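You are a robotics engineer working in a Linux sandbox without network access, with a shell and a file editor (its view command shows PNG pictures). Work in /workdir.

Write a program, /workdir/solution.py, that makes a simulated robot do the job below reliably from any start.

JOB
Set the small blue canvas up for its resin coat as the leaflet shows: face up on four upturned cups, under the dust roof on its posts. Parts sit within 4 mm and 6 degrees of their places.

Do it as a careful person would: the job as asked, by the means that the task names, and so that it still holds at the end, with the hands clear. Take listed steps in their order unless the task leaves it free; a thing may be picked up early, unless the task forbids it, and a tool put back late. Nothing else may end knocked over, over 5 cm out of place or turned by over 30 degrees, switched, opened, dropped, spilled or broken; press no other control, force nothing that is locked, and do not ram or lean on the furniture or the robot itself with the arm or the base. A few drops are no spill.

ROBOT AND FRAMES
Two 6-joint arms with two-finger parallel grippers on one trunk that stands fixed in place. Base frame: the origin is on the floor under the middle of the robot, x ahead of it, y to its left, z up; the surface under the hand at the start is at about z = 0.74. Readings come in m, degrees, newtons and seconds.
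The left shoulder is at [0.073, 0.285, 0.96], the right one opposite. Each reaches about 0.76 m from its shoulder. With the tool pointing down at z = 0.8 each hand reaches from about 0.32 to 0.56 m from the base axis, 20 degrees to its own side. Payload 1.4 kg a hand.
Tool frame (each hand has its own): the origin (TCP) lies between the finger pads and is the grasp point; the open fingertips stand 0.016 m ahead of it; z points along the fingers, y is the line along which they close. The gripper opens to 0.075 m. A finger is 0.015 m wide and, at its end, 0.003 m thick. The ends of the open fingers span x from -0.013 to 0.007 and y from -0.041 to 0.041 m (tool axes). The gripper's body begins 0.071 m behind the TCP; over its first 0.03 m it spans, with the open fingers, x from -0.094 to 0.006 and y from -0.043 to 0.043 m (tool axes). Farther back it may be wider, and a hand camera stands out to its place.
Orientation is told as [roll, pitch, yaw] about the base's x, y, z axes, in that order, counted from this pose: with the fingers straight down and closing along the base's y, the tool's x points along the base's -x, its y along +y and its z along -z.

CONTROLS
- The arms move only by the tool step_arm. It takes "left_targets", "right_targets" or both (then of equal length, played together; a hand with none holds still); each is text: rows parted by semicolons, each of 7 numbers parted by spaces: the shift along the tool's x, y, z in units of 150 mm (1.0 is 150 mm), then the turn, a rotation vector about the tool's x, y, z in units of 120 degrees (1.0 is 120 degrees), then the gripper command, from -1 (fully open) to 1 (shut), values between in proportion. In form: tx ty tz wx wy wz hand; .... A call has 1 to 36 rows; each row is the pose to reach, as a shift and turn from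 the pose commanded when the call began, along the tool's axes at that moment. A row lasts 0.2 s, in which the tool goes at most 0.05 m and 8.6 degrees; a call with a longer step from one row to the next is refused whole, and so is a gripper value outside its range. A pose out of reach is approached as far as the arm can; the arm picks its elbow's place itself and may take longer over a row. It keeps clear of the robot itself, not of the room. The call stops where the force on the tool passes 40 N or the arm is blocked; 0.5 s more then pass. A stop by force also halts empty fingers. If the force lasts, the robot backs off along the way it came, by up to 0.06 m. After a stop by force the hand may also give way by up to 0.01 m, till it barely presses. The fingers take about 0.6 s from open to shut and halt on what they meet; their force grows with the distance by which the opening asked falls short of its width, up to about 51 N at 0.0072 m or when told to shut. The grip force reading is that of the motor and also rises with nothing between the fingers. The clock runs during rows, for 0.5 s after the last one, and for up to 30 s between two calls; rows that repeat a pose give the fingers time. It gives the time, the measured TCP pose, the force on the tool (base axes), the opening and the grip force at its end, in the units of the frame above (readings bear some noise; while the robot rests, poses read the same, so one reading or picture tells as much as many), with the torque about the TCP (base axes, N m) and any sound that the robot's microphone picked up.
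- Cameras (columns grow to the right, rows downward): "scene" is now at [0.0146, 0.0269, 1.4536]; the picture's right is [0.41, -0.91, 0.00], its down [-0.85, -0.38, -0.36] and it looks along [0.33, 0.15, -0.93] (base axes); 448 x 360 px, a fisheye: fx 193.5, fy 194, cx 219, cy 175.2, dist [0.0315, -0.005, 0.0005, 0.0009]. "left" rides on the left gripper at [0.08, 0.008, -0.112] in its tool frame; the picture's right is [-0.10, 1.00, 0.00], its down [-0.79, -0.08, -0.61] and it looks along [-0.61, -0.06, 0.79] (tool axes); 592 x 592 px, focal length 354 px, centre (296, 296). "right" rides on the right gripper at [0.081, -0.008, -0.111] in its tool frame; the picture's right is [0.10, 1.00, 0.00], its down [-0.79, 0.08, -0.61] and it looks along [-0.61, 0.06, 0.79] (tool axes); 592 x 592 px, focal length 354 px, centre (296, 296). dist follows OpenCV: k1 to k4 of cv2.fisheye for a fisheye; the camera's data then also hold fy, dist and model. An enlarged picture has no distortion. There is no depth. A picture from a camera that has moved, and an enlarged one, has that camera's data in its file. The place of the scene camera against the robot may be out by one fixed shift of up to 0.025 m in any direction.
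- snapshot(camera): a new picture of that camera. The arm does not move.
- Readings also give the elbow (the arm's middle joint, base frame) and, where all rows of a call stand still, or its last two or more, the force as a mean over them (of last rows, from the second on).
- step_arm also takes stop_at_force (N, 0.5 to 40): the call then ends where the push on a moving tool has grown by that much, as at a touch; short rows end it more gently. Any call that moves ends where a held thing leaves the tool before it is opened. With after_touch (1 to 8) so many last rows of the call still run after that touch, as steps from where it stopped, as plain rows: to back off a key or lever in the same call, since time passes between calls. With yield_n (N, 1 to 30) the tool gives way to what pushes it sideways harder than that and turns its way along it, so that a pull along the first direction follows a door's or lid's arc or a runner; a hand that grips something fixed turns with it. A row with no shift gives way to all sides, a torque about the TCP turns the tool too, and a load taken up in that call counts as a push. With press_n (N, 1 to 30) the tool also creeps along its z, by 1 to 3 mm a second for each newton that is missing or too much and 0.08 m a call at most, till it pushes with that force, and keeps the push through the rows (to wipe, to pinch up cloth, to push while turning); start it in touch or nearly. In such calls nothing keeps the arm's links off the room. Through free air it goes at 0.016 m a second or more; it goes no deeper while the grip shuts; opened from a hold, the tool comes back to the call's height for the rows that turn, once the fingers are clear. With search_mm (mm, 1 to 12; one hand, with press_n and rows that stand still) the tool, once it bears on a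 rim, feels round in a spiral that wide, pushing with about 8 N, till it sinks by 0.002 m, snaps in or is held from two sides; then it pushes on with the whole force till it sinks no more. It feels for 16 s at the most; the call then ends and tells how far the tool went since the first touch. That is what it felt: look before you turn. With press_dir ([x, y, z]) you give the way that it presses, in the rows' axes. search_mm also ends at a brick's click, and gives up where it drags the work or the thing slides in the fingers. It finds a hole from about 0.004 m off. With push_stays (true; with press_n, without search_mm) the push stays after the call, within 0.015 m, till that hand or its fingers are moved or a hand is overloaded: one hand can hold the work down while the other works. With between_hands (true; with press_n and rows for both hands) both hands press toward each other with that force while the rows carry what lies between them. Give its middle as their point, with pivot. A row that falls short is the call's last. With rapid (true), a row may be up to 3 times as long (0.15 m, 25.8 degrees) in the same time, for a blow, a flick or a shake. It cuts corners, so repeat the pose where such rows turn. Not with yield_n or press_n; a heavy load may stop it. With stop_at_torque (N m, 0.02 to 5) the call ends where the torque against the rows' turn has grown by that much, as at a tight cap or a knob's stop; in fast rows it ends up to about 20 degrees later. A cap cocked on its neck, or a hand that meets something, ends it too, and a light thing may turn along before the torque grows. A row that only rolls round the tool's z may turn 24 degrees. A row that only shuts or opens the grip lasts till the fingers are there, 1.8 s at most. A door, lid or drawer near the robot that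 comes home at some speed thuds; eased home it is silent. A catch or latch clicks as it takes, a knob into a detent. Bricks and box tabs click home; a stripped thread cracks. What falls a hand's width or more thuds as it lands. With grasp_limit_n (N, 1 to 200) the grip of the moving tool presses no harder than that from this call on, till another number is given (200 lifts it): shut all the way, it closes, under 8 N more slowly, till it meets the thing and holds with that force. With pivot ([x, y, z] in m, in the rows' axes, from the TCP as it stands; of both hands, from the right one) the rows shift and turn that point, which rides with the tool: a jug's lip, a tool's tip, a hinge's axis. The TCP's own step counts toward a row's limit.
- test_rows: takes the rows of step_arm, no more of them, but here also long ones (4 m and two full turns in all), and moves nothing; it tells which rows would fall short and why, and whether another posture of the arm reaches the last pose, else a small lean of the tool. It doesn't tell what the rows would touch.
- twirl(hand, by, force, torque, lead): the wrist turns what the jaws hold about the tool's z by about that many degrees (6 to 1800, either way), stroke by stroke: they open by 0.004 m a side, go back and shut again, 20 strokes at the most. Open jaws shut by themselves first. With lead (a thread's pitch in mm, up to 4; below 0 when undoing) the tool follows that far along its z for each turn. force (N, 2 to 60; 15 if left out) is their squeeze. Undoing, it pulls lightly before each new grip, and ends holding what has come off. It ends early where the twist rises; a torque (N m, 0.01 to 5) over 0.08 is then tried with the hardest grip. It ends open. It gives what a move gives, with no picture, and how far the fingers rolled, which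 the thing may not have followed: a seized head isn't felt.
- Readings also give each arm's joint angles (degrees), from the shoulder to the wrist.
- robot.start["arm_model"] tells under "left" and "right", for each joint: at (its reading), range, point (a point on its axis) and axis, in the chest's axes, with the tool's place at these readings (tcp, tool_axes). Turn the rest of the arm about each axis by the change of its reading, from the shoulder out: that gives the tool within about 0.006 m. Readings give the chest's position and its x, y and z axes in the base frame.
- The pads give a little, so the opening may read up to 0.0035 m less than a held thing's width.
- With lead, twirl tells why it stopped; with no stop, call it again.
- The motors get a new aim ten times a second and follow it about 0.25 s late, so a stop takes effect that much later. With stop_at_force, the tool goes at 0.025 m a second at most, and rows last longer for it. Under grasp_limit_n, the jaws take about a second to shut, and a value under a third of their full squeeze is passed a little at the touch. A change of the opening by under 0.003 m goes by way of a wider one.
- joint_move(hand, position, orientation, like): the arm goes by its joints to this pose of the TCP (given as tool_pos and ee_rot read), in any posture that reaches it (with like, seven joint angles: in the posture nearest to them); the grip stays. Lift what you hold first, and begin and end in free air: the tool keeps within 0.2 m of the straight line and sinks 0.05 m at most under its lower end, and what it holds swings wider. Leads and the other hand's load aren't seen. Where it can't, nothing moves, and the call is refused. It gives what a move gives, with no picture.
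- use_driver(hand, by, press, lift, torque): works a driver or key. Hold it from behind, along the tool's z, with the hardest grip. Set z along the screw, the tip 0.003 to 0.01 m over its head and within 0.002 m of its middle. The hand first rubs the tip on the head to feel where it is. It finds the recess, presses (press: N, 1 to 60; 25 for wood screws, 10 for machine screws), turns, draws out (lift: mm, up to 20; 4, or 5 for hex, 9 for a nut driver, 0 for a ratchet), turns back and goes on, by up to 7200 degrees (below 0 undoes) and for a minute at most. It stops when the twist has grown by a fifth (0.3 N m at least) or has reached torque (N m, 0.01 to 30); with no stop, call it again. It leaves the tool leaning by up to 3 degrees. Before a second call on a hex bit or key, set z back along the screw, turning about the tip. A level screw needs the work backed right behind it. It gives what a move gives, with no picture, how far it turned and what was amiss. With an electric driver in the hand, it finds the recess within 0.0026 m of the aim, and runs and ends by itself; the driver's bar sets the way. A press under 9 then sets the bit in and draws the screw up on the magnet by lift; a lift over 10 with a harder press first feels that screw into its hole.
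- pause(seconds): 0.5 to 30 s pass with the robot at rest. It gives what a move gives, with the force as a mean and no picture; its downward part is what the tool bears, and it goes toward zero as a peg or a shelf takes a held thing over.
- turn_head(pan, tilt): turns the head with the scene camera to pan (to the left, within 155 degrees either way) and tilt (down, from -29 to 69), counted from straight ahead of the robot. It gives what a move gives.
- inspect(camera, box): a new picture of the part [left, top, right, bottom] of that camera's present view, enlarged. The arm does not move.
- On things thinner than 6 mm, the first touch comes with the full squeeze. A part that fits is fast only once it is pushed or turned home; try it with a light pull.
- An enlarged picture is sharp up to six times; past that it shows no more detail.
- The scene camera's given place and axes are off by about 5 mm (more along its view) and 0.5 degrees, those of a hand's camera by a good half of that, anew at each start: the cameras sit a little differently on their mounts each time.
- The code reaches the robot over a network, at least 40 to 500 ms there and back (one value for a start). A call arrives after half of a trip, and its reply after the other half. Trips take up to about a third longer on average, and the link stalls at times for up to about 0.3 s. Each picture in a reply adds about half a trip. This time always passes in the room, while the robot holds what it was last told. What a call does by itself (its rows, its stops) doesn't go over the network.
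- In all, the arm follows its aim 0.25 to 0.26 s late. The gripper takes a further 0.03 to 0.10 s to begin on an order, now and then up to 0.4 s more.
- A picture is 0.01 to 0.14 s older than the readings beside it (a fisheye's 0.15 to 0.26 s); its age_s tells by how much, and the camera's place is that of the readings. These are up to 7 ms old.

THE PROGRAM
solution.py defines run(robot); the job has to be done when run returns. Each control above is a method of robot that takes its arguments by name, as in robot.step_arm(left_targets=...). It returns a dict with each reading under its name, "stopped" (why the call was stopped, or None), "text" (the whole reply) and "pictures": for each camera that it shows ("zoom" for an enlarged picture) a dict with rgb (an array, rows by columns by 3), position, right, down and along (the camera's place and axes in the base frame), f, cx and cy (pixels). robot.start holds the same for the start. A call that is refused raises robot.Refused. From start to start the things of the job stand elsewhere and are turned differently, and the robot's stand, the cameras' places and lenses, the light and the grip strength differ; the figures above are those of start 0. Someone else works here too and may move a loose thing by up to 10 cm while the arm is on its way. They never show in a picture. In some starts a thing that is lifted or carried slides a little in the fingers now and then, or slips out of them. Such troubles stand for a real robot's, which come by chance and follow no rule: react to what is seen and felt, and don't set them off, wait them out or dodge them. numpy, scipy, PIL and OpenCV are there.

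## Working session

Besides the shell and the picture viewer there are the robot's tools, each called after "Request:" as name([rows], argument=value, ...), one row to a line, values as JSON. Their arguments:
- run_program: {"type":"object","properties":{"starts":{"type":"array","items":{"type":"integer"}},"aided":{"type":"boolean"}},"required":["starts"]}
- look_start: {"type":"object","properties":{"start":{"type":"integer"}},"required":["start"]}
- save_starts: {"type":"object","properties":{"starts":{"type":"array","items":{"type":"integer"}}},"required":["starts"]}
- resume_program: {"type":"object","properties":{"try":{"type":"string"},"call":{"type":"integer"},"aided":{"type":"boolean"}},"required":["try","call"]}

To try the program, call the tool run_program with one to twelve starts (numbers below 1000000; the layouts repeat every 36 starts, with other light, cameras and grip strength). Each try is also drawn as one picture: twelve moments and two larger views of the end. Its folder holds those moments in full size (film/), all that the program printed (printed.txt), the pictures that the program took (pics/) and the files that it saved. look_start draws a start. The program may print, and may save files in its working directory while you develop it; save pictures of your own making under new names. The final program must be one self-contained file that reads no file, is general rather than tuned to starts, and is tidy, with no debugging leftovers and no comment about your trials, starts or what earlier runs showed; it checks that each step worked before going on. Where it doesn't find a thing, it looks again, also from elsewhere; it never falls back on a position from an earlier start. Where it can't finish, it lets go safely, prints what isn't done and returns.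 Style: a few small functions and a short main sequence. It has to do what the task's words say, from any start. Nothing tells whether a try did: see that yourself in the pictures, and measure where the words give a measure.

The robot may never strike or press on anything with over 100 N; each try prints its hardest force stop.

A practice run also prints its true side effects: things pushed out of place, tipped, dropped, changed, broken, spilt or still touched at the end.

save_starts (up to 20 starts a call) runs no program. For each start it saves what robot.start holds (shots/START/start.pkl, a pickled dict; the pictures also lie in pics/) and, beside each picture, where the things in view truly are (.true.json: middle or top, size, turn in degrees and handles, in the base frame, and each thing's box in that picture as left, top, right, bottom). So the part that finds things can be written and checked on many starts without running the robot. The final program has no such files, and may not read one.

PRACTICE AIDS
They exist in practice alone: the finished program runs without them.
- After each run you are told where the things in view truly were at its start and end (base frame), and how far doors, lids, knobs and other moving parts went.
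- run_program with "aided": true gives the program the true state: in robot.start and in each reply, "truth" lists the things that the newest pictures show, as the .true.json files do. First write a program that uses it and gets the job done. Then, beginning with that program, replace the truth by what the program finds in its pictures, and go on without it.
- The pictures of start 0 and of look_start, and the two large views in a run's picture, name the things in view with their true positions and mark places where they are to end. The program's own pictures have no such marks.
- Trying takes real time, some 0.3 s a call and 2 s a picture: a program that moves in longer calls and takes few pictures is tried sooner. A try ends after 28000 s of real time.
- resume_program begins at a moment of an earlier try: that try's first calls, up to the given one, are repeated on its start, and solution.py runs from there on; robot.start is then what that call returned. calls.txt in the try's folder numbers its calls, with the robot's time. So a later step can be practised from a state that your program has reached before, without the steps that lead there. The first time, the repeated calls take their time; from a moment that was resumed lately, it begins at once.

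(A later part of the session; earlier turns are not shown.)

```bash
cd /workdir && cat src/80_job.py src/60_bench.py
```

```text
# ---------------------------------------------------------------- the job

# The leaflet's steps: the kind of part, its places in the tray, their height, how to pick and to put it.
STEPS = [("cup", PADS, FLOOR, pick_from_above, set_down),
         ("canvas", [(0, 0)], FLOOR + CUP_HEIGHT, pick_by_edge, lay),
         ("post", SOCKETS, FLOOR, pick_from_above, plant),
         ("roof", [(0, 0)], FLOOR + POST_LENGTH - SKIRT, pick_from_above, set_down)]
TOLERANCE = {"cup": .0035, "canvas": .0025, "post": .004, "roof": .003}
TRIES = 10


def plan(bench):
    """Gives each part its place, the farthest first, and lists the moves in their order."""
    def remoteness(at):
        return apart(at, links("right", np.zeros(6))[0])
    moves = []
    for name, spots, height, pick, put in STEPS:
        parts = sorted(bench.all(name), key=lambda part: remoteness(part.at), reverse=name == "cup")
        places = sorted((shift(*spot, height) for spot in spots), key=lambda at: -remoteness(bench.the("tray").at @ at))
        for part, place in zip(parts, places):
            part.home, part.place = part.at[:3, 3], place
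            moves.append((part, pick, put))
    return moves


def back_off(arm):
    """Gets a hand clear after a trouble, with what it still holds; what it has lost is expected below."""
    part, bench = arm.held, arm.bench
    if part or abs(arm.aim - arm.rest).max() > 3:
        bench.call("pause", seconds=1.5)
        if part and arm.width() > .005:
            return withdraw(arm, (0, 0, .035))
        if part:
            level = bench.goal(part)[2, 3] if apart(part.at, bench.goal(part)) < .06 else part.home[2]
            part.at = shift(*part.at[:2, 3], level) @ turn("z", yaw(part.at))
        release(arm, max(arm.opening, min(arm.width() + .03, FULL_OPEN)))


def within_reach(bench, way, part):
    return any(way(arm, part)[0] < TOO_HARD / 2 for arm in bench.arms.values())


def move(bench, part, pick, put):
    """One try at bringing a part to its place, or at least nearer to it."""
    part.tries += 1
    for needed in (bench.the("tray"), part):
        if needed.lost:
            bench.scout(needed)
    part.touched = bench.the("tray").touched = True
    fallen = part.name in FALLEN and lean(part.at) > 45 and not bench.holder(part)
    if fallen and part.name == "post" and not within_reach(bench, top_pinch, part):
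        part.at = part.at @ shift(z=POST_LENGTH) @ DOWN
    if fallen and not within_reach(bench, top_pinch, part):
        turn_round(bench, part)
    elif part.name == "canvas" and bench.seated(part, .045) and within_reach(bench, edge_push, part):
        nudge(bench, part)
    elif not bench.seated(part, TOLERANCE[part.name]):
        if not bench.holder(part):
            pick(bench, part)
        put(bench.holder(part), part)
        part.at = bench.goal(part)


def undone(bench, moves):
    """The moves still to make, in their order, but first that of a part already in hand."""
    left = [entry for entry in moves if not bench.seated(entry[0], TOLERANCE[entry[0].name])]
    return sorted(left, key=lambda entry: not bench.holder(entry[0]))


def work(bench, moves):
    """Makes the moves, and looks after each one whether it and all before it still hold."""
    while (left := undone(bench, moves)) and (part := left[0][0]).tries < TRIES:
        if not attempt(move, bench, *left[0]):
            for arm in bench.arms.values():
                attempt(back_off, arm)
        if not bench.holder(part) or part.tries % 2 == 0:
            attempt(bench.update)


def attempt(action, *arguments):
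    try:
        action(*arguments)
    except Trouble as trouble:
        print("Trouble:", trouble)
        return False
    return True


def look_around(bench):
    """Maps the table; where a part is not seen, again with the head turned otherwise."""
    for pan, tilt in [(-10, 58), (-25, 52), (-8, 55)]:
        bench.face(pan, tilt)
        if attempt(bench.survey) and not any(part.lost for part in bench.parts):
            break


def run(robot):
    bench = Bench(robot)
    look_around(bench)
    moves = plan(bench)
    work(bench, moves)
    for arm in bench.arms.values():
        if arm.held:
            attempt(put_down, arm, arm.source)
        attempt(arm.park)
    left = [part.name for part, _, _ in undone(bench, moves)]
    print("Not in place: " + ", ".join(left) if left else "The canvas lies on its cups under the roof.")

# ---------------------------------------------------------------- the table as the head camera sees it

NEARBY, ON_TABLE, ROUGHLY = np.outer([1, 3, 8], [.002, .002, 0, 0, 0, 1])
ASKEW = [.006, .006, .002, 4, 4, 4]
GRID = np.stack(np.meshgrid(np.arange(.17, .8, .008), np.arange(-.8, .56, .008), TABLE), -1)[:, :, 0]
STANDING = {"canvas": shift(z=BLOCK_TOP), "post": shift(z=FLOOR)}
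FALLEN = {"cup": [shift(-.02, 0, .0255) @ turn("y", 98), shift(z=CUP_HEIGHT) @ DOWN],
          "post": [shift(-.06, 0, .008) @ turn("y", 90)]}
LOOKOUTS = [("right", -.15), ("right", -.5), ("left", .25)]


class Bench:
    """The robot, its latest readings and a map of the parts."""

    def __init__(self, robot):
        self.robot, self.now, self.parts = robot, robot.start, []
        self.arms = {side: Arm(self, side) for side in SIDES}
        self.fisheye = self.head = None

    def call(self, control, **arguments):
        try:
            reply = getattr(self.robot, control)(**arguments)
        except self.robot.Refused as refusal:
            raise Trouble(f"{control} was refused: {refusal}") from None
        if "left_tool_pos" in reply:
            self.now = reply
        return reply

    def all(self, name):
        return [part for part in self.parts if part.name == name]

    def the(self, name):
        return self.all(name)[0]

    def holder(self, part):
        return next((arm for arm in self.arms.values() if arm.held is part), None)

    def face(self, pan, tilt):
        self.call("turn_head", pan=pan, tilt=tilt)
        self.call("pause", seconds=1)
        self.fisheye = self.call("snapshot", camera="scene")["pictures"]["scene"]
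        self.head = camera_pose(self.fisheye)

    def enlarge(self, camera, pixels):
        size = np.array(self.robot.start["pictures"][camera]["rgb"].shape[1::-1])
        low, high = np.clip(pixels.min(0), 0, size), np.clip(pixels.max(0), 0, size)
        half = np.minimum(np.maximum((high - low) * .55 + 4, size[1] / 11), size / 2)
        middle = np.clip((low + high) / 2, half, size - half)
        box = np.r_[middle - half, middle + half].astype(int).tolist()
        return self.call("inspect", camera=camera, box=box)["pictures"]["zoom"]

    def picture(self, points):
        lens, local = self.fisheye, apply(inv(self.head), points)
        radius = norm(local[:, :2], axis=1, keepdims=True)
        angle = np.arctan2(radius, local[:, 2:])
        bent = angle * (1 + sum(k * angle ** (2 * i + 2) for i, k in enumerate(lens["dist"])))
        return self.enlarge("scene", [lens["cx"], lens["cy"]] + local[:, :2] / radius * bent * [lens["f"], lens["fy"]])

    def view(self, picture):
        view = View(picture, self.head)
        for arm in self.arms.values():
            centres, radii = arm_balls(arm.frames(arm.joints()), arm.width())
            rim = ring(1, 0, ANY, gap=.3)[:, :3] @ self.head[:3, :3].T
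            for centre, radius in zip(centres, radii):
                view.cover(centre + rim * (1.15 * radius + .003))
        return view

    def look(self, points):
        """An enlarged picture of these points from the head, with the arms masked."""
        return self.view(self.picture(points))

    def overview(self):
        """The whole table with the arms out of the way, joined from enlarged pictures."""
        for arm in self.arms.values():
            arm.park()
        whole = {"rgb": np.zeros((560, 1240, 3), np.uint8), "f": 540, "cx": 620, "cy": 280}
        for y in (-.62, .38, .05, -.28):
            tile = self.picture([(x, y + d, TABLE) for x in (.2, .8) for d in (-.2, .2)])
            scale = whole["f"] / tile["f"]
            place = [whole[c] - .5 - scale * (tile[c] - .5) for c in ("cx", "cy")]
            cv2.warpAffine(np.ascontiguousarray(tile["rgb"], np.uint8), np.c_[np.eye(2) * scale, place], (1240, 560),
                           whole["rgb"], borderMode=cv2.BORDER_TRANSPARENT)
        return self.view(whole)

    def fit(self, view, part, guess, spread=ON_TABLE, shape=None):
        """Fits a part near a guess; the spread is about its middle, along the table's axes."""
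        middle = pose(part.corners(pose()).mean(0), guess[:3, :3].T)
        return Fit(view, shape or part.unhidden(guess, self.parts), guess, about(middle, spread))

    def refit(self, part, guess=None, spread=ON_TABLE):
        """Fits a part near where it is expected, in an enlarged picture."""
        guess = part.at if guess is None else guess
        room = np.vstack([part.corners(shift(*corner * spread[0]) @ guess) for corner in CORNERS])
        return self.fit(self.look(room), part, guess, spread)

    def seek(self, view, part, stance=pose(), shape=None, turns=None):
        """The likeliest poses of a part anywhere on the table where no other of its kind is, the best first."""
        turns = turn("z", np.arange(0, part.period or 1, 6.) if turns is None else turns)
        guesses = candidates(view, shape or part.edges, part.warmth, GRID, turns @ stance, 10)
        fits = [self.fit(view, part, at, shape=shape) for at in guesses]
        taken = [s for other in self.all(part.name) if other is not part for s in other.solids()]
        return sorted((fit for fit in fits if distance(part.corners(fit.at).mean(0), taken) > .008),
                      key=lambda fit: -fit.count * fit.share)

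    def add(self, name, at):
        part = Part(name, at)
        fit = self.refit(part)
        part.at, part.lost = fit.at, fit.share < .45
        self.parts.append(part)
        return part

    def survey(self):
        """Maps all parts, after setting the head camera's pose right by the tray, which lies level."""
        self.parts = []
        view, tray = self.overview(), Part("tray")
        seen = self.refit(tray, self.seek(view, tray)[0].at, [.015, .015, .015, .5, .5, 2]).at
        level = shift(*seen[:2, 3], TABLE) @ turn("z", yaw(seen))
        self.head = view.at = level @ inv(seen) @ self.head
        self.add("tray", level)
        canvas = self.add("canvas", self.seek(view, Part("canvas"), STANDING["canvas"])[0].at)
        self.add("roof", self.seek(view, Part("roof"))[0].at)
        holder = Part("holder", self.seek(view, Part("holder"), shape=full_holder_edges)[0].at)
        self.parts += [holder, Part("block", canvas.at @ inv(STANDING["canvas"]))]
        for slot in sorted(apply(holder.at, np.c_[SLOTS, [FLOOR] * 4]), key=norm):
            self.add("post", pose(slot))
        for fit in self.seek(view, Part("cup"))[:4]:
            self.add("cup", fit.at)
        leaflets = self.seek(view, Part("leaflet"), turns=np.arange(-114, -62, 4))
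        self.parts.append(Part("leaflet", leaflets[0].at))

    def guesses(self, view, part):
        """Where in a view a part may stand or have fallen, each with its spread."""
        found = [(fit.at, ON_TABLE) for fit in self.seek(view, part, STANDING.get(part.name, pose()))[:2]]
        for stance in FALLEN.get(part.name, []):
            found += [(fit.at, ASKEW) for fit in self.seek(view, part, stance, turns=np.arange(0, 360, 8))[:2]]
        return found

    def settle_on(self, part, fits, enough):
        """Takes the best of some fits as a part's pose, if it is good enough; what sits in the tray goes along."""
        best = max(fits, key=Fit.merit, default=None)
        part.touched = part.lost = best is None or best.share < enough
        if not part.lost:
            for rider in [other for other in self.parts if part.name == "tray" and self.seated(other, .03)]:
                rider.at = best.at @ inv(part.at) @ rider.at
            part.at = best.at
        return not part.lost

    def relocate(self, view, part):
        """Looks for a part round where it was and, unless it is plainly there, all over the table."""
        fits = [self.refit(part, spread=spread) for spread in (ON_TABLE, ROUGHLY)]
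        self.settle_on(part, fits, .5)
        if not self.seated(part, .02 if part.period else .005) and max(fit.share for fit in fits) < .85:
            self.settle_on(part, fits + [self.refit(part, *guess) for guess in self.guesses(view, part)], .6)

    def update(self):
        """Looks at every part again, and more closely at those that were touched or seem to have moved."""
        view = self.overview()
        for part in self.parts:
            if (part.place is not None or part.name == "tray") and not self.holder(part):
                fit = self.fit(view, part, part.at, NEARBY)
                still = fit.hidden or (fit.share > .5 and apart(fit.at, part.at) < .002)
                if part.touched or part.lost or not (still or self.covered(part)):
                    self.relocate(view, part)

    def scout(self, part):
        """Looks for a part that the head does not see, with the hands' cameras from above."""
        for side, y in LOOKOUTS:
            arm = self.arms[side]
            if not arm.calibrated:
                arm.calibrate()
            arm.travel(shift(.45, y, .97) @ turn("y", 8) @ DOWN, FULL_OPEN)
            view = arm.look()
            arm.park()
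            if self.settle_on(part, [self.fit(view, part, *guess) for guess in self.guesses(view, part)], .8):
                return
        raise Trouble(f"the {part.name} is not to be found")

    def goal(self, part):
        return self.the("tray").at @ part.place

    def covered(self, part):
        """Whether a part sits in the tray under the canvas or the roof."""
        return self.seated(part, .01) and any(
            self.seated(cover, .045) and cover.at[2, 3] > part.at[2, 3] + .01
            for cover in self.all("roof") + self.all("canvas") * (part.name == "cup"))

    def seated(self, part, tolerance):
        """Whether a part lies level at its place, to so many metres and as many degrees as millimetres."""
        if part.place is None or part.lost or self.holder(part):
            return False
        off = inv(self.goal(part)) @ part.at
        return lean(off) < 5 and max(norm(off[:3, 3]), abs(wrap(yaw(off), part.period or 1)) / 1000) < tolerance
```

```bash
cd /workdir && cat src/50_arm.py src/40_kin.py src/10_geom.py
```

```text
# ---------------------------------------------------------------- moving an arm

# A fading shake of the joints' aims, about as wide as their friction, lets them settle.
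SHAKE = np.array([.7, 1.8, -1.8, 1.3, .95, .95])
ROOM = [solid(1, 1.5, 0, TABLE, at=shift(1.1)), solid(.14, .41, 0, .84), rod(.06, 0, 1.6)]
# The space round the robot's body that its controller keeps the arms out of.
BODY = [solid(.168, .44, 0, .868)] + [rod(.06, 0, .973, (.06, .3 * side)) for side in SIDES.values()]


def camera_pose(picture):
    u, _, v = np.linalg.svd(np.array([picture["right"], picture["down"], picture["along"]]).T)
    return pose(picture["position"], u @ v)


class Arm:
    """One arm. Its poses are true ones, in the frame in which the head camera maps the table."""

    def __init__(self, bench, side):
        self.bench, self.side = bench, side
        self.error = np.zeros(9)  # the joints' offsets and the shoulder's shift
        self.local = pose()  # what the last look adds to these errors, near where it was taken
        self.aim = self.joints()  # the joint angles last ordered
        self.aim_sure = self.calibrated = False
        self.opening = FULL_OPEN
        self.held = None  # the part in the fingers
        self.source = None  # the tool's pose where that was picked up
        self.taken = self.hold = None  # its pose in the tool's frame, as picked up and as last seen
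        self.lens = bench.now["pictures"][side]
        mount = inv(self.reading()) @ camera_pose(self.lens)
        fingers = Fit(View(self.lens, mount), lambda _: finger_edges(self.width()), pose(), [.004] * 3 + [.05] * 3)
        self.mount = inv(fingers.at) @ mount if fingers.share > .5 else mount
        self.rest = np.array([75 * SIDES[side], -2, 100, 74, 0, 0])

    def reading(self):
        axes = Rotation.from_euler("xyz", self.bench.now[self.side + "_ee_rot"], degrees=True).as_matrix()
        return pose(self.bench.now[self.side + "_tool_pos"], axes) @ DOWN

    def width(self):
        return self.bench.now[self.side + "_grip_width"]

    def joints(self):
        return joint_angles(self.side, self.reading())

    def frames(self, q):
        base = self.local @ pose(self.error[6:])
        return [base @ at for at in links(self.side, q + self.error[:6])]

    def tool(self):
        return self.frames(self.joints())[-1]

    def aimed(self):
        return self.frames(self.aim)[-1]

    def lead(self):
        """The move by which the aim is ahead of the tool, as under a load."""
        return self.aimed() @ inv(self.tool())

    def solve(self, tool):
        return joint_angles(self.side, inv(self.local @ pose(self.error[6:])) @ tool) - self.error[:6]

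    def learn(self, sightings):
        """Fits the arm's errors to pairs of joint readings and true tool poses."""
        def misfit(error):
            gaps = [to_vector(inv(true) @ pose(error[6:]) @ links(self.side, q + error[:6])[-1])
                    / ([.0017] * 3 + [.3] * 3) for q, true in sightings]
            return np.concatenate(gaps + [error / [.5, .7, .7, 3, 2.5, 5, .02, .02, .005]])
        self.error = least_squares(misfit, self.error, x_scale=[1] * 6 + [.005] * 3, loss="soft_l1", f_scale=2).x

    def slack(self, q):
        """Degrees left to the nearest joint limit, or their like left to the robot's body."""
        true = q + self.error[:6] - np.clip(self.error[:6], -3, 3)
        joints = np.minimum(np.minimum(q, true) - LIMITS[0], LIMITS[1] - np.maximum(q, true)).min(-1)
        centres, radii = arm_balls(links(self.side, q), FULL_OPEN)
        return np.minimum(joints, 2000 * ((distance(centres, BODY) - radii).min(-1) - .004))

    def clearance(self, q, solids, opening):
        centres, radii = arm_balls(self.frames(q), opening)
        return (distance(centres, solids) - radii).min(-1)

    def obstacles(self, *but):
        other = self.bench.arms["left" if self.side == "right" else "right"]
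        centres, radii = arm_balls(other.frames(other.joints()), FULL_OPEN)
        low, high = (centres - radii[:, None]).min(0), (centres + radii[:, None]).max(0)
        return (ROOM + [(pose((low + high) / 2), (high - low) / 2, 0)]
                + [s for part in self.bench.parts if part not in (self.held, *but) for s in part.solids()])

    def strain(self, tools, opening, part, margin=1):
        """How awkward each tool pose is: near a joint's limit, near an obstacle, the wrist bent."""
        q = self.solve(tools)
        tight = np.maximum(0, 1 - self.slack(q) / (14 * margin))
        near = np.maximum(0, 1 - self.clearance(q, self.obstacles(part), opening) / (.012 * margin))
        straight = np.maximum(0, 80 - q[..., 2]) / 20
        return 10 * tight ** 2 + 10 * near ** 2 + straight ** 2 + (q[..., 4] / 70) ** 2 + (q[..., 5] / 110) ** 2

    def play(self, path, openings=None, **options):
        """Sends a list of joint angles as rows of tool poses."""
        openings = np.broadcast_to(self.opening if openings is None else openings, len(path))
        for first in range(0, len(path), 36):
            back = inv(links(self.side, self.aim)[-1])
            chunk = slice(first, first + 36)
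            rows = [np.r_[to_vector(back @ at) / ([.15] * 3 + [120] * 3), np.clip(1 - 2 * gap / FULL_OPEN, -1, 1)]
                    for at, gap in zip(links(self.side, np.array(path[chunk]))[-1], openings[chunk])]
            text = "; ".join(" ".join(f"{value:.6f}" for value in row) for row in rows)
            reply = self.bench.call("step_arm", **{self.side + "_targets": text}, **options)
            self.aim, self.opening = path[chunk][-1], openings[chunk][-1]
            if self.held:
                self.held.at = self.tool() @ self.hold
            if reply["stopped"] or "out of reach" in reply["text"]:
                self.aim, self.aim_sure = self.joints(), False
                raise Trouble(f"the {self.side} arm stopped: {reply['stopped'] or 'out of reach'}")

    def jump(self, q):
        """Goes by the robot's own joint move, after which the aim is known exactly."""
        at = links(self.side, q)[-1]
        angles = Rotation.from_matrix((at @ DOWN)[:3, :3]).as_euler("xyz", degrees=True)
        reply = self.bench.call("joint_move", hand=self.side, position=at[:3, 3].tolist(),
                                orientation=angles.tolist())
        self.aim_sure = not reply["stopped"] and abs(self.joints() - q).max() < 5
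        self.aim = q if self.aim_sure else self.joints()

    def glide(self, target, pace=.008, settle=14, opening=None):
        """Moves the tool straight to a pose, or through poses, by pace a row, and lets it settle."""
        poses = target
        if np.ndim(target) == 2:
            start = self.aimed()
            move = to_vector(inv(start) @ target)
            poses = line(start, target, int(max(norm(move[:3]) / pace, norm(move[3:]) / 3)) + 1)
        path = self.solve(poses)
        if self.slack(path[-1]) < -3.5:
            raise Trouble(f"the {self.side} arm cannot reach there")
        fade = np.r_[np.full(len(path), .8), np.linspace(1, 0, settle)] * bool(settle)
        path = np.vstack([path] + [path[-1]] * settle)
        if opening is not None:
            opening = np.pad(np.broadcast_to(opening, len(poses)), (0, settle), "edge")
        self.play(path + np.outer(fade * (-1) ** np.arange(len(path)), SHAKE), opening)

    def step(self, way, pace=.003, settle=16):
        self.glide(shift(*way) @ self.aimed(), pace, settle)

    def route(self, goal):
        """A bowed way in joint space that keeps the arm and its load clear of everything."""
        t = np.linspace(0, 1, 25)[:, None]
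        straight, bows = self.aim + (goal - self.aim) * t, np.sin(np.pi * t * [1, 2, 3])
        solids, rng = self.obstacles(), np.random.default_rng(0)
        if self.held:
            load = apply(self.hold, self.held.shell())

        def costs(paths):
            frames = self.frames(paths)
            centres, radii = arm_balls(frames, self.width())
            room = (distance(centres, solids) - radii).min(-1)
            tipping = 0
            if self.held:
                room = np.minimum(room, distance(apply(frames[-1], load), solids).min(-1))
                tipping = (1 - (frames[-1] @ self.hold)[..., 2, 2]).mean(-1)
            way = np.pad(np.cumsum(norm(np.diff(frames[-1][..., :3, 3], axis=-2), axis=-1), -1), ((0, 0), (1, 0)))
            wanted = np.minimum(.03, np.minimum(room[:, :1] + .4 * way, room[:, -1:] + .4 * (way[:, -1:] - way)))
            short = np.maximum(wanted - room, 0)
            over = np.maximum(min(0, self.slack(straight).min()) - self.slack(paths), 0)
            return (way[:, -1] + norm(np.diff(paths, axis=-2), axis=-1).sum(-1) / 400 + 3 * tipping
                    + 30 * short.max(-1) + 60 * short.mean(-1) + .2 * over.max(-1)), short.max(-1)

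        best, spread = np.zeros((3, 6)), np.outer([1, .5, .35], [6, 16, 16, 16, 6, 6])
        for attempt in range(30):
            tries = np.concatenate([[best], best + rng.standard_normal((50, 3, 6)) * spread * rng.random((50, 1, 1))])
            cost, short = costs(straight + bows @ tries)
            best, spread = tries[cost.argmin()], spread * .93
            if attempt >= 5 and short[cost.argmin()] < .004:
                break
        if short[cost.argmin()] > .022:
            raise Trouble(f"the {self.side} arm finds no clear way")
        return straight + bows @ best

    def travel(self, goal, opening=None):
        """Goes through free air to a tool pose or to joint angles, starting and ending gently."""
        self.local = pose()
        if not self.aim_sure:
            self.jump(self.joints())
        path = self.route(self.solve(goal) if goal.ndim == 2 else goal)
        tools = links(self.side, path)[-1]
        moves = np.array([to_vector(step) for step in inv(tools[:-1]) @ tools[1:]])
        effort = np.r_[0, np.cumsum(np.max([norm(moves[:, :3], axis=1) / .04, norm(moves[:, 3:], axis=1) / 7.5,
                                            abs(np.diff(path, axis=0)).max(1) / 10], 0) + 1e-6)]
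        count = int(effort[-1]) + 4
        speed = np.minimum(np.minimum(np.arange(count), np.arange(count)[::-1]) + 1, 4)
        marks = np.cumsum(speed) / speed.sum() * effort[-1]
        self.play(np.array([np.interp(marks, effort, joint) for joint in path.T]).T, opening)

    def park(self):
        if abs(self.aim - self.rest).max() > 3:
            self.travel(self.rest)

    def grip(self, opening, force=200, rows=4):
        self.play([self.aim] * rows, opening, grasp_limit_n=force)

    def look(self, points=None):
        """A picture from the hand, enlarged round these points if any are given, with the hand itself masked."""
        tool, bench = self.tool(), self.bench
        if points is None:
            picture = bench.call("snapshot", camera=self.side)["pictures"][self.side]
        else:
            picture = bench.enlarge(self.side, View(self.lens, tool @ self.mount).pixels(points))
        view = View(picture, tool @ self.mount)
        for block, side in itertools.product(HAND_MASK, (1, -1)):
            view.cover(apply(tool, (np.array(block) / 1000 + [0, self.width() / 2, 0]) * [1, side, 1]))
        return view

    def register(self, part, metres=.004, degrees=.5, needed=True, points=None):
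        """Looks at a mapped part and sets the hand's pose, which may be out by that much, right by it."""
        view = self.look(points)
        spread = about(inv(part.at) @ pose(view.at[:3, 3]), [metres, metres, .6 * metres] + [degrees] * 3)
        fit = Fit(view, part.unhidden(part.at, self.bench.parts), part.at, spread)
        if fit.share > .5:
            self.local, spread = part.at @ inv(fit.at) @ self.local, fit.spread
        elif needed:
            raise Trouble(f"the {part.name} is not where it was")
        view.at = self.tool() @ self.mount
        return view, spread

    def calibrate(self):
        """Looks at the tray from several sides to learn how the true pose differs from the readings."""
        tray, sightings, self.error = self.bench.the("tray"), [], np.zeros(9)
        around, tilt, roll = np.random.default_rng(0).uniform([-120, -20, -25], [120, 30, 25], (600, 3)).T
        choices = self.solve(pose(tray.at[:3, 3]) @ turn("z", around) @ turn("y", -tilt) @ turn("x", roll)
                             @ DOWN @ pose(-apply(self.mount, [0, -.07, .29])))
        choices = choices[(self.slack(choices) > 15) & (self.clearance(choices, self.obstacles(), FULL_OPEN) > .07)]
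        novelty = -abs(choices[:, 4:]).sum(1)
        for _ in range(4):
            q = choices[novelty.argmax()]
            novelty = np.minimum(novelty if sightings else np.inf, norm((choices - q) * [1, 1, 1, 1, 1, .5], axis=1))
            self.travel(q)
            self.register(tray, *((.008, 2) if sightings else (.016, 4)))
            sightings.append((self.joints(), self.tool()))
            self.learn(sightings)
        self.park()
        if apart(self.bench.refit(tray).at, tray.at) > .002:
            raise Trouble("the tray has been moved")
        self.calibrated = True

# ---------------------------------------------------------------- the arms' geometry

SIDES = {"left": 1, "right": -1}
DOWN = turn("y", 180)
LIMITS = np.array([[-140, -84, 24, -84, -80, -114], [140, 114, 171, 84, 80, 114]])
FULL_OPEN = .075
PINCH = shift(-.003, 0, .008)  # the middle of the pads' ends, in the tool's frame
# Balls (x, y, z, radius in mm) that stand for one shut finger, a wedge, and for the rest of the hand.
FINGER_BALLS = np.array([[x, thick - r, z, r] for z, back, thick, r, count in
                         [(10, -10, 4, 7, 2), (-3, -22, 6, 7, 2), (-18, -36, 10, 8, 3), (-35, -55, 17, 9, 3),
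                          (-55, -97, 24, 8, 6), (-66, -97, 24, 7, 5)]
                         for x in np.linspace(9 - r, back + r, count)]) / 1000
HAND_BALLS = np.array([[x, y, -85, 16] for x in (-10, -44, -80) for y in (-30, 0, 30)]
                      + [[-44, 0, z, 33] for z in (-115, -145, -170)]
                      + [[-85, 0, -112, 18], [87, 0, -121, 24], [52, 0, -120, 12], [20, 0, -120, 12]]) / 1000
# Convex pieces (mm) that cover half of the shut hand in its own camera's picture.
HAND_MASK = [[(9, -1, 15), (9, 4, 15), (-5, -1, 18), (-19, -1, 3), (-29, -1, -14), (9, 9, -13), (9, -1, -13)],
             [(9, 9, -12), (9, -1, -12), (-29, -1, -12), (-55, -1, -60), (9, -1, -70), (9, 26, -50), (9, 32, -70)],
             [(8, -45, -64.5), (8, 32, -64.5), (-20, 45, -100), (-20, 30, -140), (-20, -45, -140)]]


def links(side, q):
    """Poses of the shoulder, elbow, two wrist links and tool for (many sets of) joint angles."""
    q = np.moveaxis(q, -1, 0)
    shoulder = shift(.06, .3 * SIDES[side], .96) @ turn("z", q[0]) @ shift(.02) @ turn("y", q[1])
    elbow = shoulder @ shift(z=.264) @ turn("y", q[2] - 90)
    upper_wrist = elbow @ shift(.245, 0, .06) @ turn("y", q[3] - 90)
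    wrist = upper_wrist @ shift(z=-.074) @ turn("x", q[4])
    return shoulder, elbow, upper_wrist, wrist, wrist @ turn("z", q[5]) @ shift(-.044, 0, -.1663) @ DOWN


def joint_angles(side, tool):
    """Joint angles for (many) tool poses; beyond reach the elbow's falls under its limit."""
    x, y, z = np.moveaxis((tool @ [.044, 0, .1663, -1])[..., :3] * -1 - [.06, .3 * SIDES[side], .96], -1, 0)
    swing = np.arctan2(y, x)
    m = turn("z", -np.degrees(swing)) @ tool @ DOWN
    pitch = np.arctan2(m[..., 0, 2], m[..., 2, 2])
    out, up = np.hypot(x, y) - .02 + .074 * np.sin(pitch), z + .074 * np.cos(pitch)
    span, a, b = np.hypot(out, up), .264, np.hypot(.245, .06)
    lift = np.arctan2(out, up) - np.arccos(np.clip((a * a + span ** 2 - b * b) / (2 * a * span), -1, 1))
    bend = (np.arccos(np.clip((span ** 2 - a * a - b * b) / (2 * a * b), -1, 1)) + np.arctan2(.06, .245)
            - 5 * np.maximum(span - a - b, 0))
    return np.degrees(np.stack([swing, lift, bend, pitch + np.pi - lift - bend,
                                -np.arcsin(np.clip(m[..., 1, 2], -1, 1)),
                                np.arctan2(m[..., 1, 0], m[..., 1, 1])], -1))


def arm_balls(frames, opening):
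    """Centres and radii of the balls that stand for an arm."""
    shoulder, elbow, upper_wrist, _, tool = frames
    finger = FINGER_BALLS + [0, opening / 2, 0, 0]
    sets = [(tool, np.vstack([finger, finger * [1, -1, 1, 1], HAND_BALLS])),
            (upper_wrist, np.array([[0, 0, 0, .042], [.065, 0, -.074, .036], [.05, 0, -.03, .03]])),
            (elbow, np.array([[0, 0, 0, .05]] + [[x, 0, .06, .035] for x in (.06, .11, .16, .2)])),
            (shoulder, np.array([[0, 0, z, .036] for z in (.1, .15, .2)]))]
    return (np.concatenate([apply(at, balls[:, :3]) for at, balls in sets], -2),
            np.concatenate([balls[:, 3] for _, balls in sets]))


def line(start, end, count):
    """That many poses on the straight way from start to end, the end included."""
    move = to_vector(inv(start) @ end)
    return np.array([start @ from_vector(move * (i + 1) / count) for i in range(count)])

import itertools

import cv2
import numpy as np
from numpy.linalg import inv, norm
from scipy import ndimage
from scipy.optimize import least_squares
from scipy.spatial.transform import Rotation


class Trouble(Exception):
    """A step did not work as meant."""


# ---------------------------------------------------------------- poses (4 x 4; m, degrees)


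def pose(place=(0, 0, 0), axes=np.eye(3)):
    out = np.eye(4)
    out[:3, :3], out[:3, 3] = axes, place
    return out


def shift(x=0, y=0, z=0):
    return pose((x, y, z))


def turn(axis, degrees):
    i, j = {"x": (1, 2), "y": (2, 0), "z": (0, 1)}[axis]
    c, s = np.cos(np.radians(degrees)), np.sin(np.radians(degrees))
    out = np.tile(np.eye(4), np.shape(degrees) + (1, 1))
    out[..., i, i], out[..., i, j], out[..., j, i], out[..., j, j] = c, -s, s, c
    return out


def from_vector(v):
    """The pose of a shift and a rotation vector, six numbers in all."""
    return pose(v[:3], Rotation.from_rotvec(v[3:], degrees=True).as_matrix())


def to_vector(at):
    return np.r_[at[:3, 3], Rotation.from_matrix(at[:3, :3]).as_rotvec(degrees=True)]


def apply(at, points):
    """Points moved by a pose, or a list of points moved by each of many poses."""
    place = at[:3, 3] if at.ndim == 2 else at[..., None, :3, 3]
    return np.asarray(points) @ np.swapaxes(at[..., :3, :3], -1, -2) + place


def yaw(at):
    return np.degrees(np.arctan2(at[1, 0] - at[0, 1], at[0, 0] + at[1, 1]))


def lean(at):
    return np.degrees(np.arccos(np.clip(at[2, 2], -1, 1)))


def wrap(degrees, period=360):
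    return (degrees + period / 2) % period - period / 2


def apart(a, b):
    return norm(a[:2, 3] - b[:2, 3])


def about(frame, spread):
    """A spread of shifts and turns along the axes of a frame, as a spread of the origin's pose."""
    axes = frame[:3, :3]
    return np.block([[axes, np.radians(np.cross(frame[:3, 3], axes.T).T)], [0 * axes, axes]]) * spread
```

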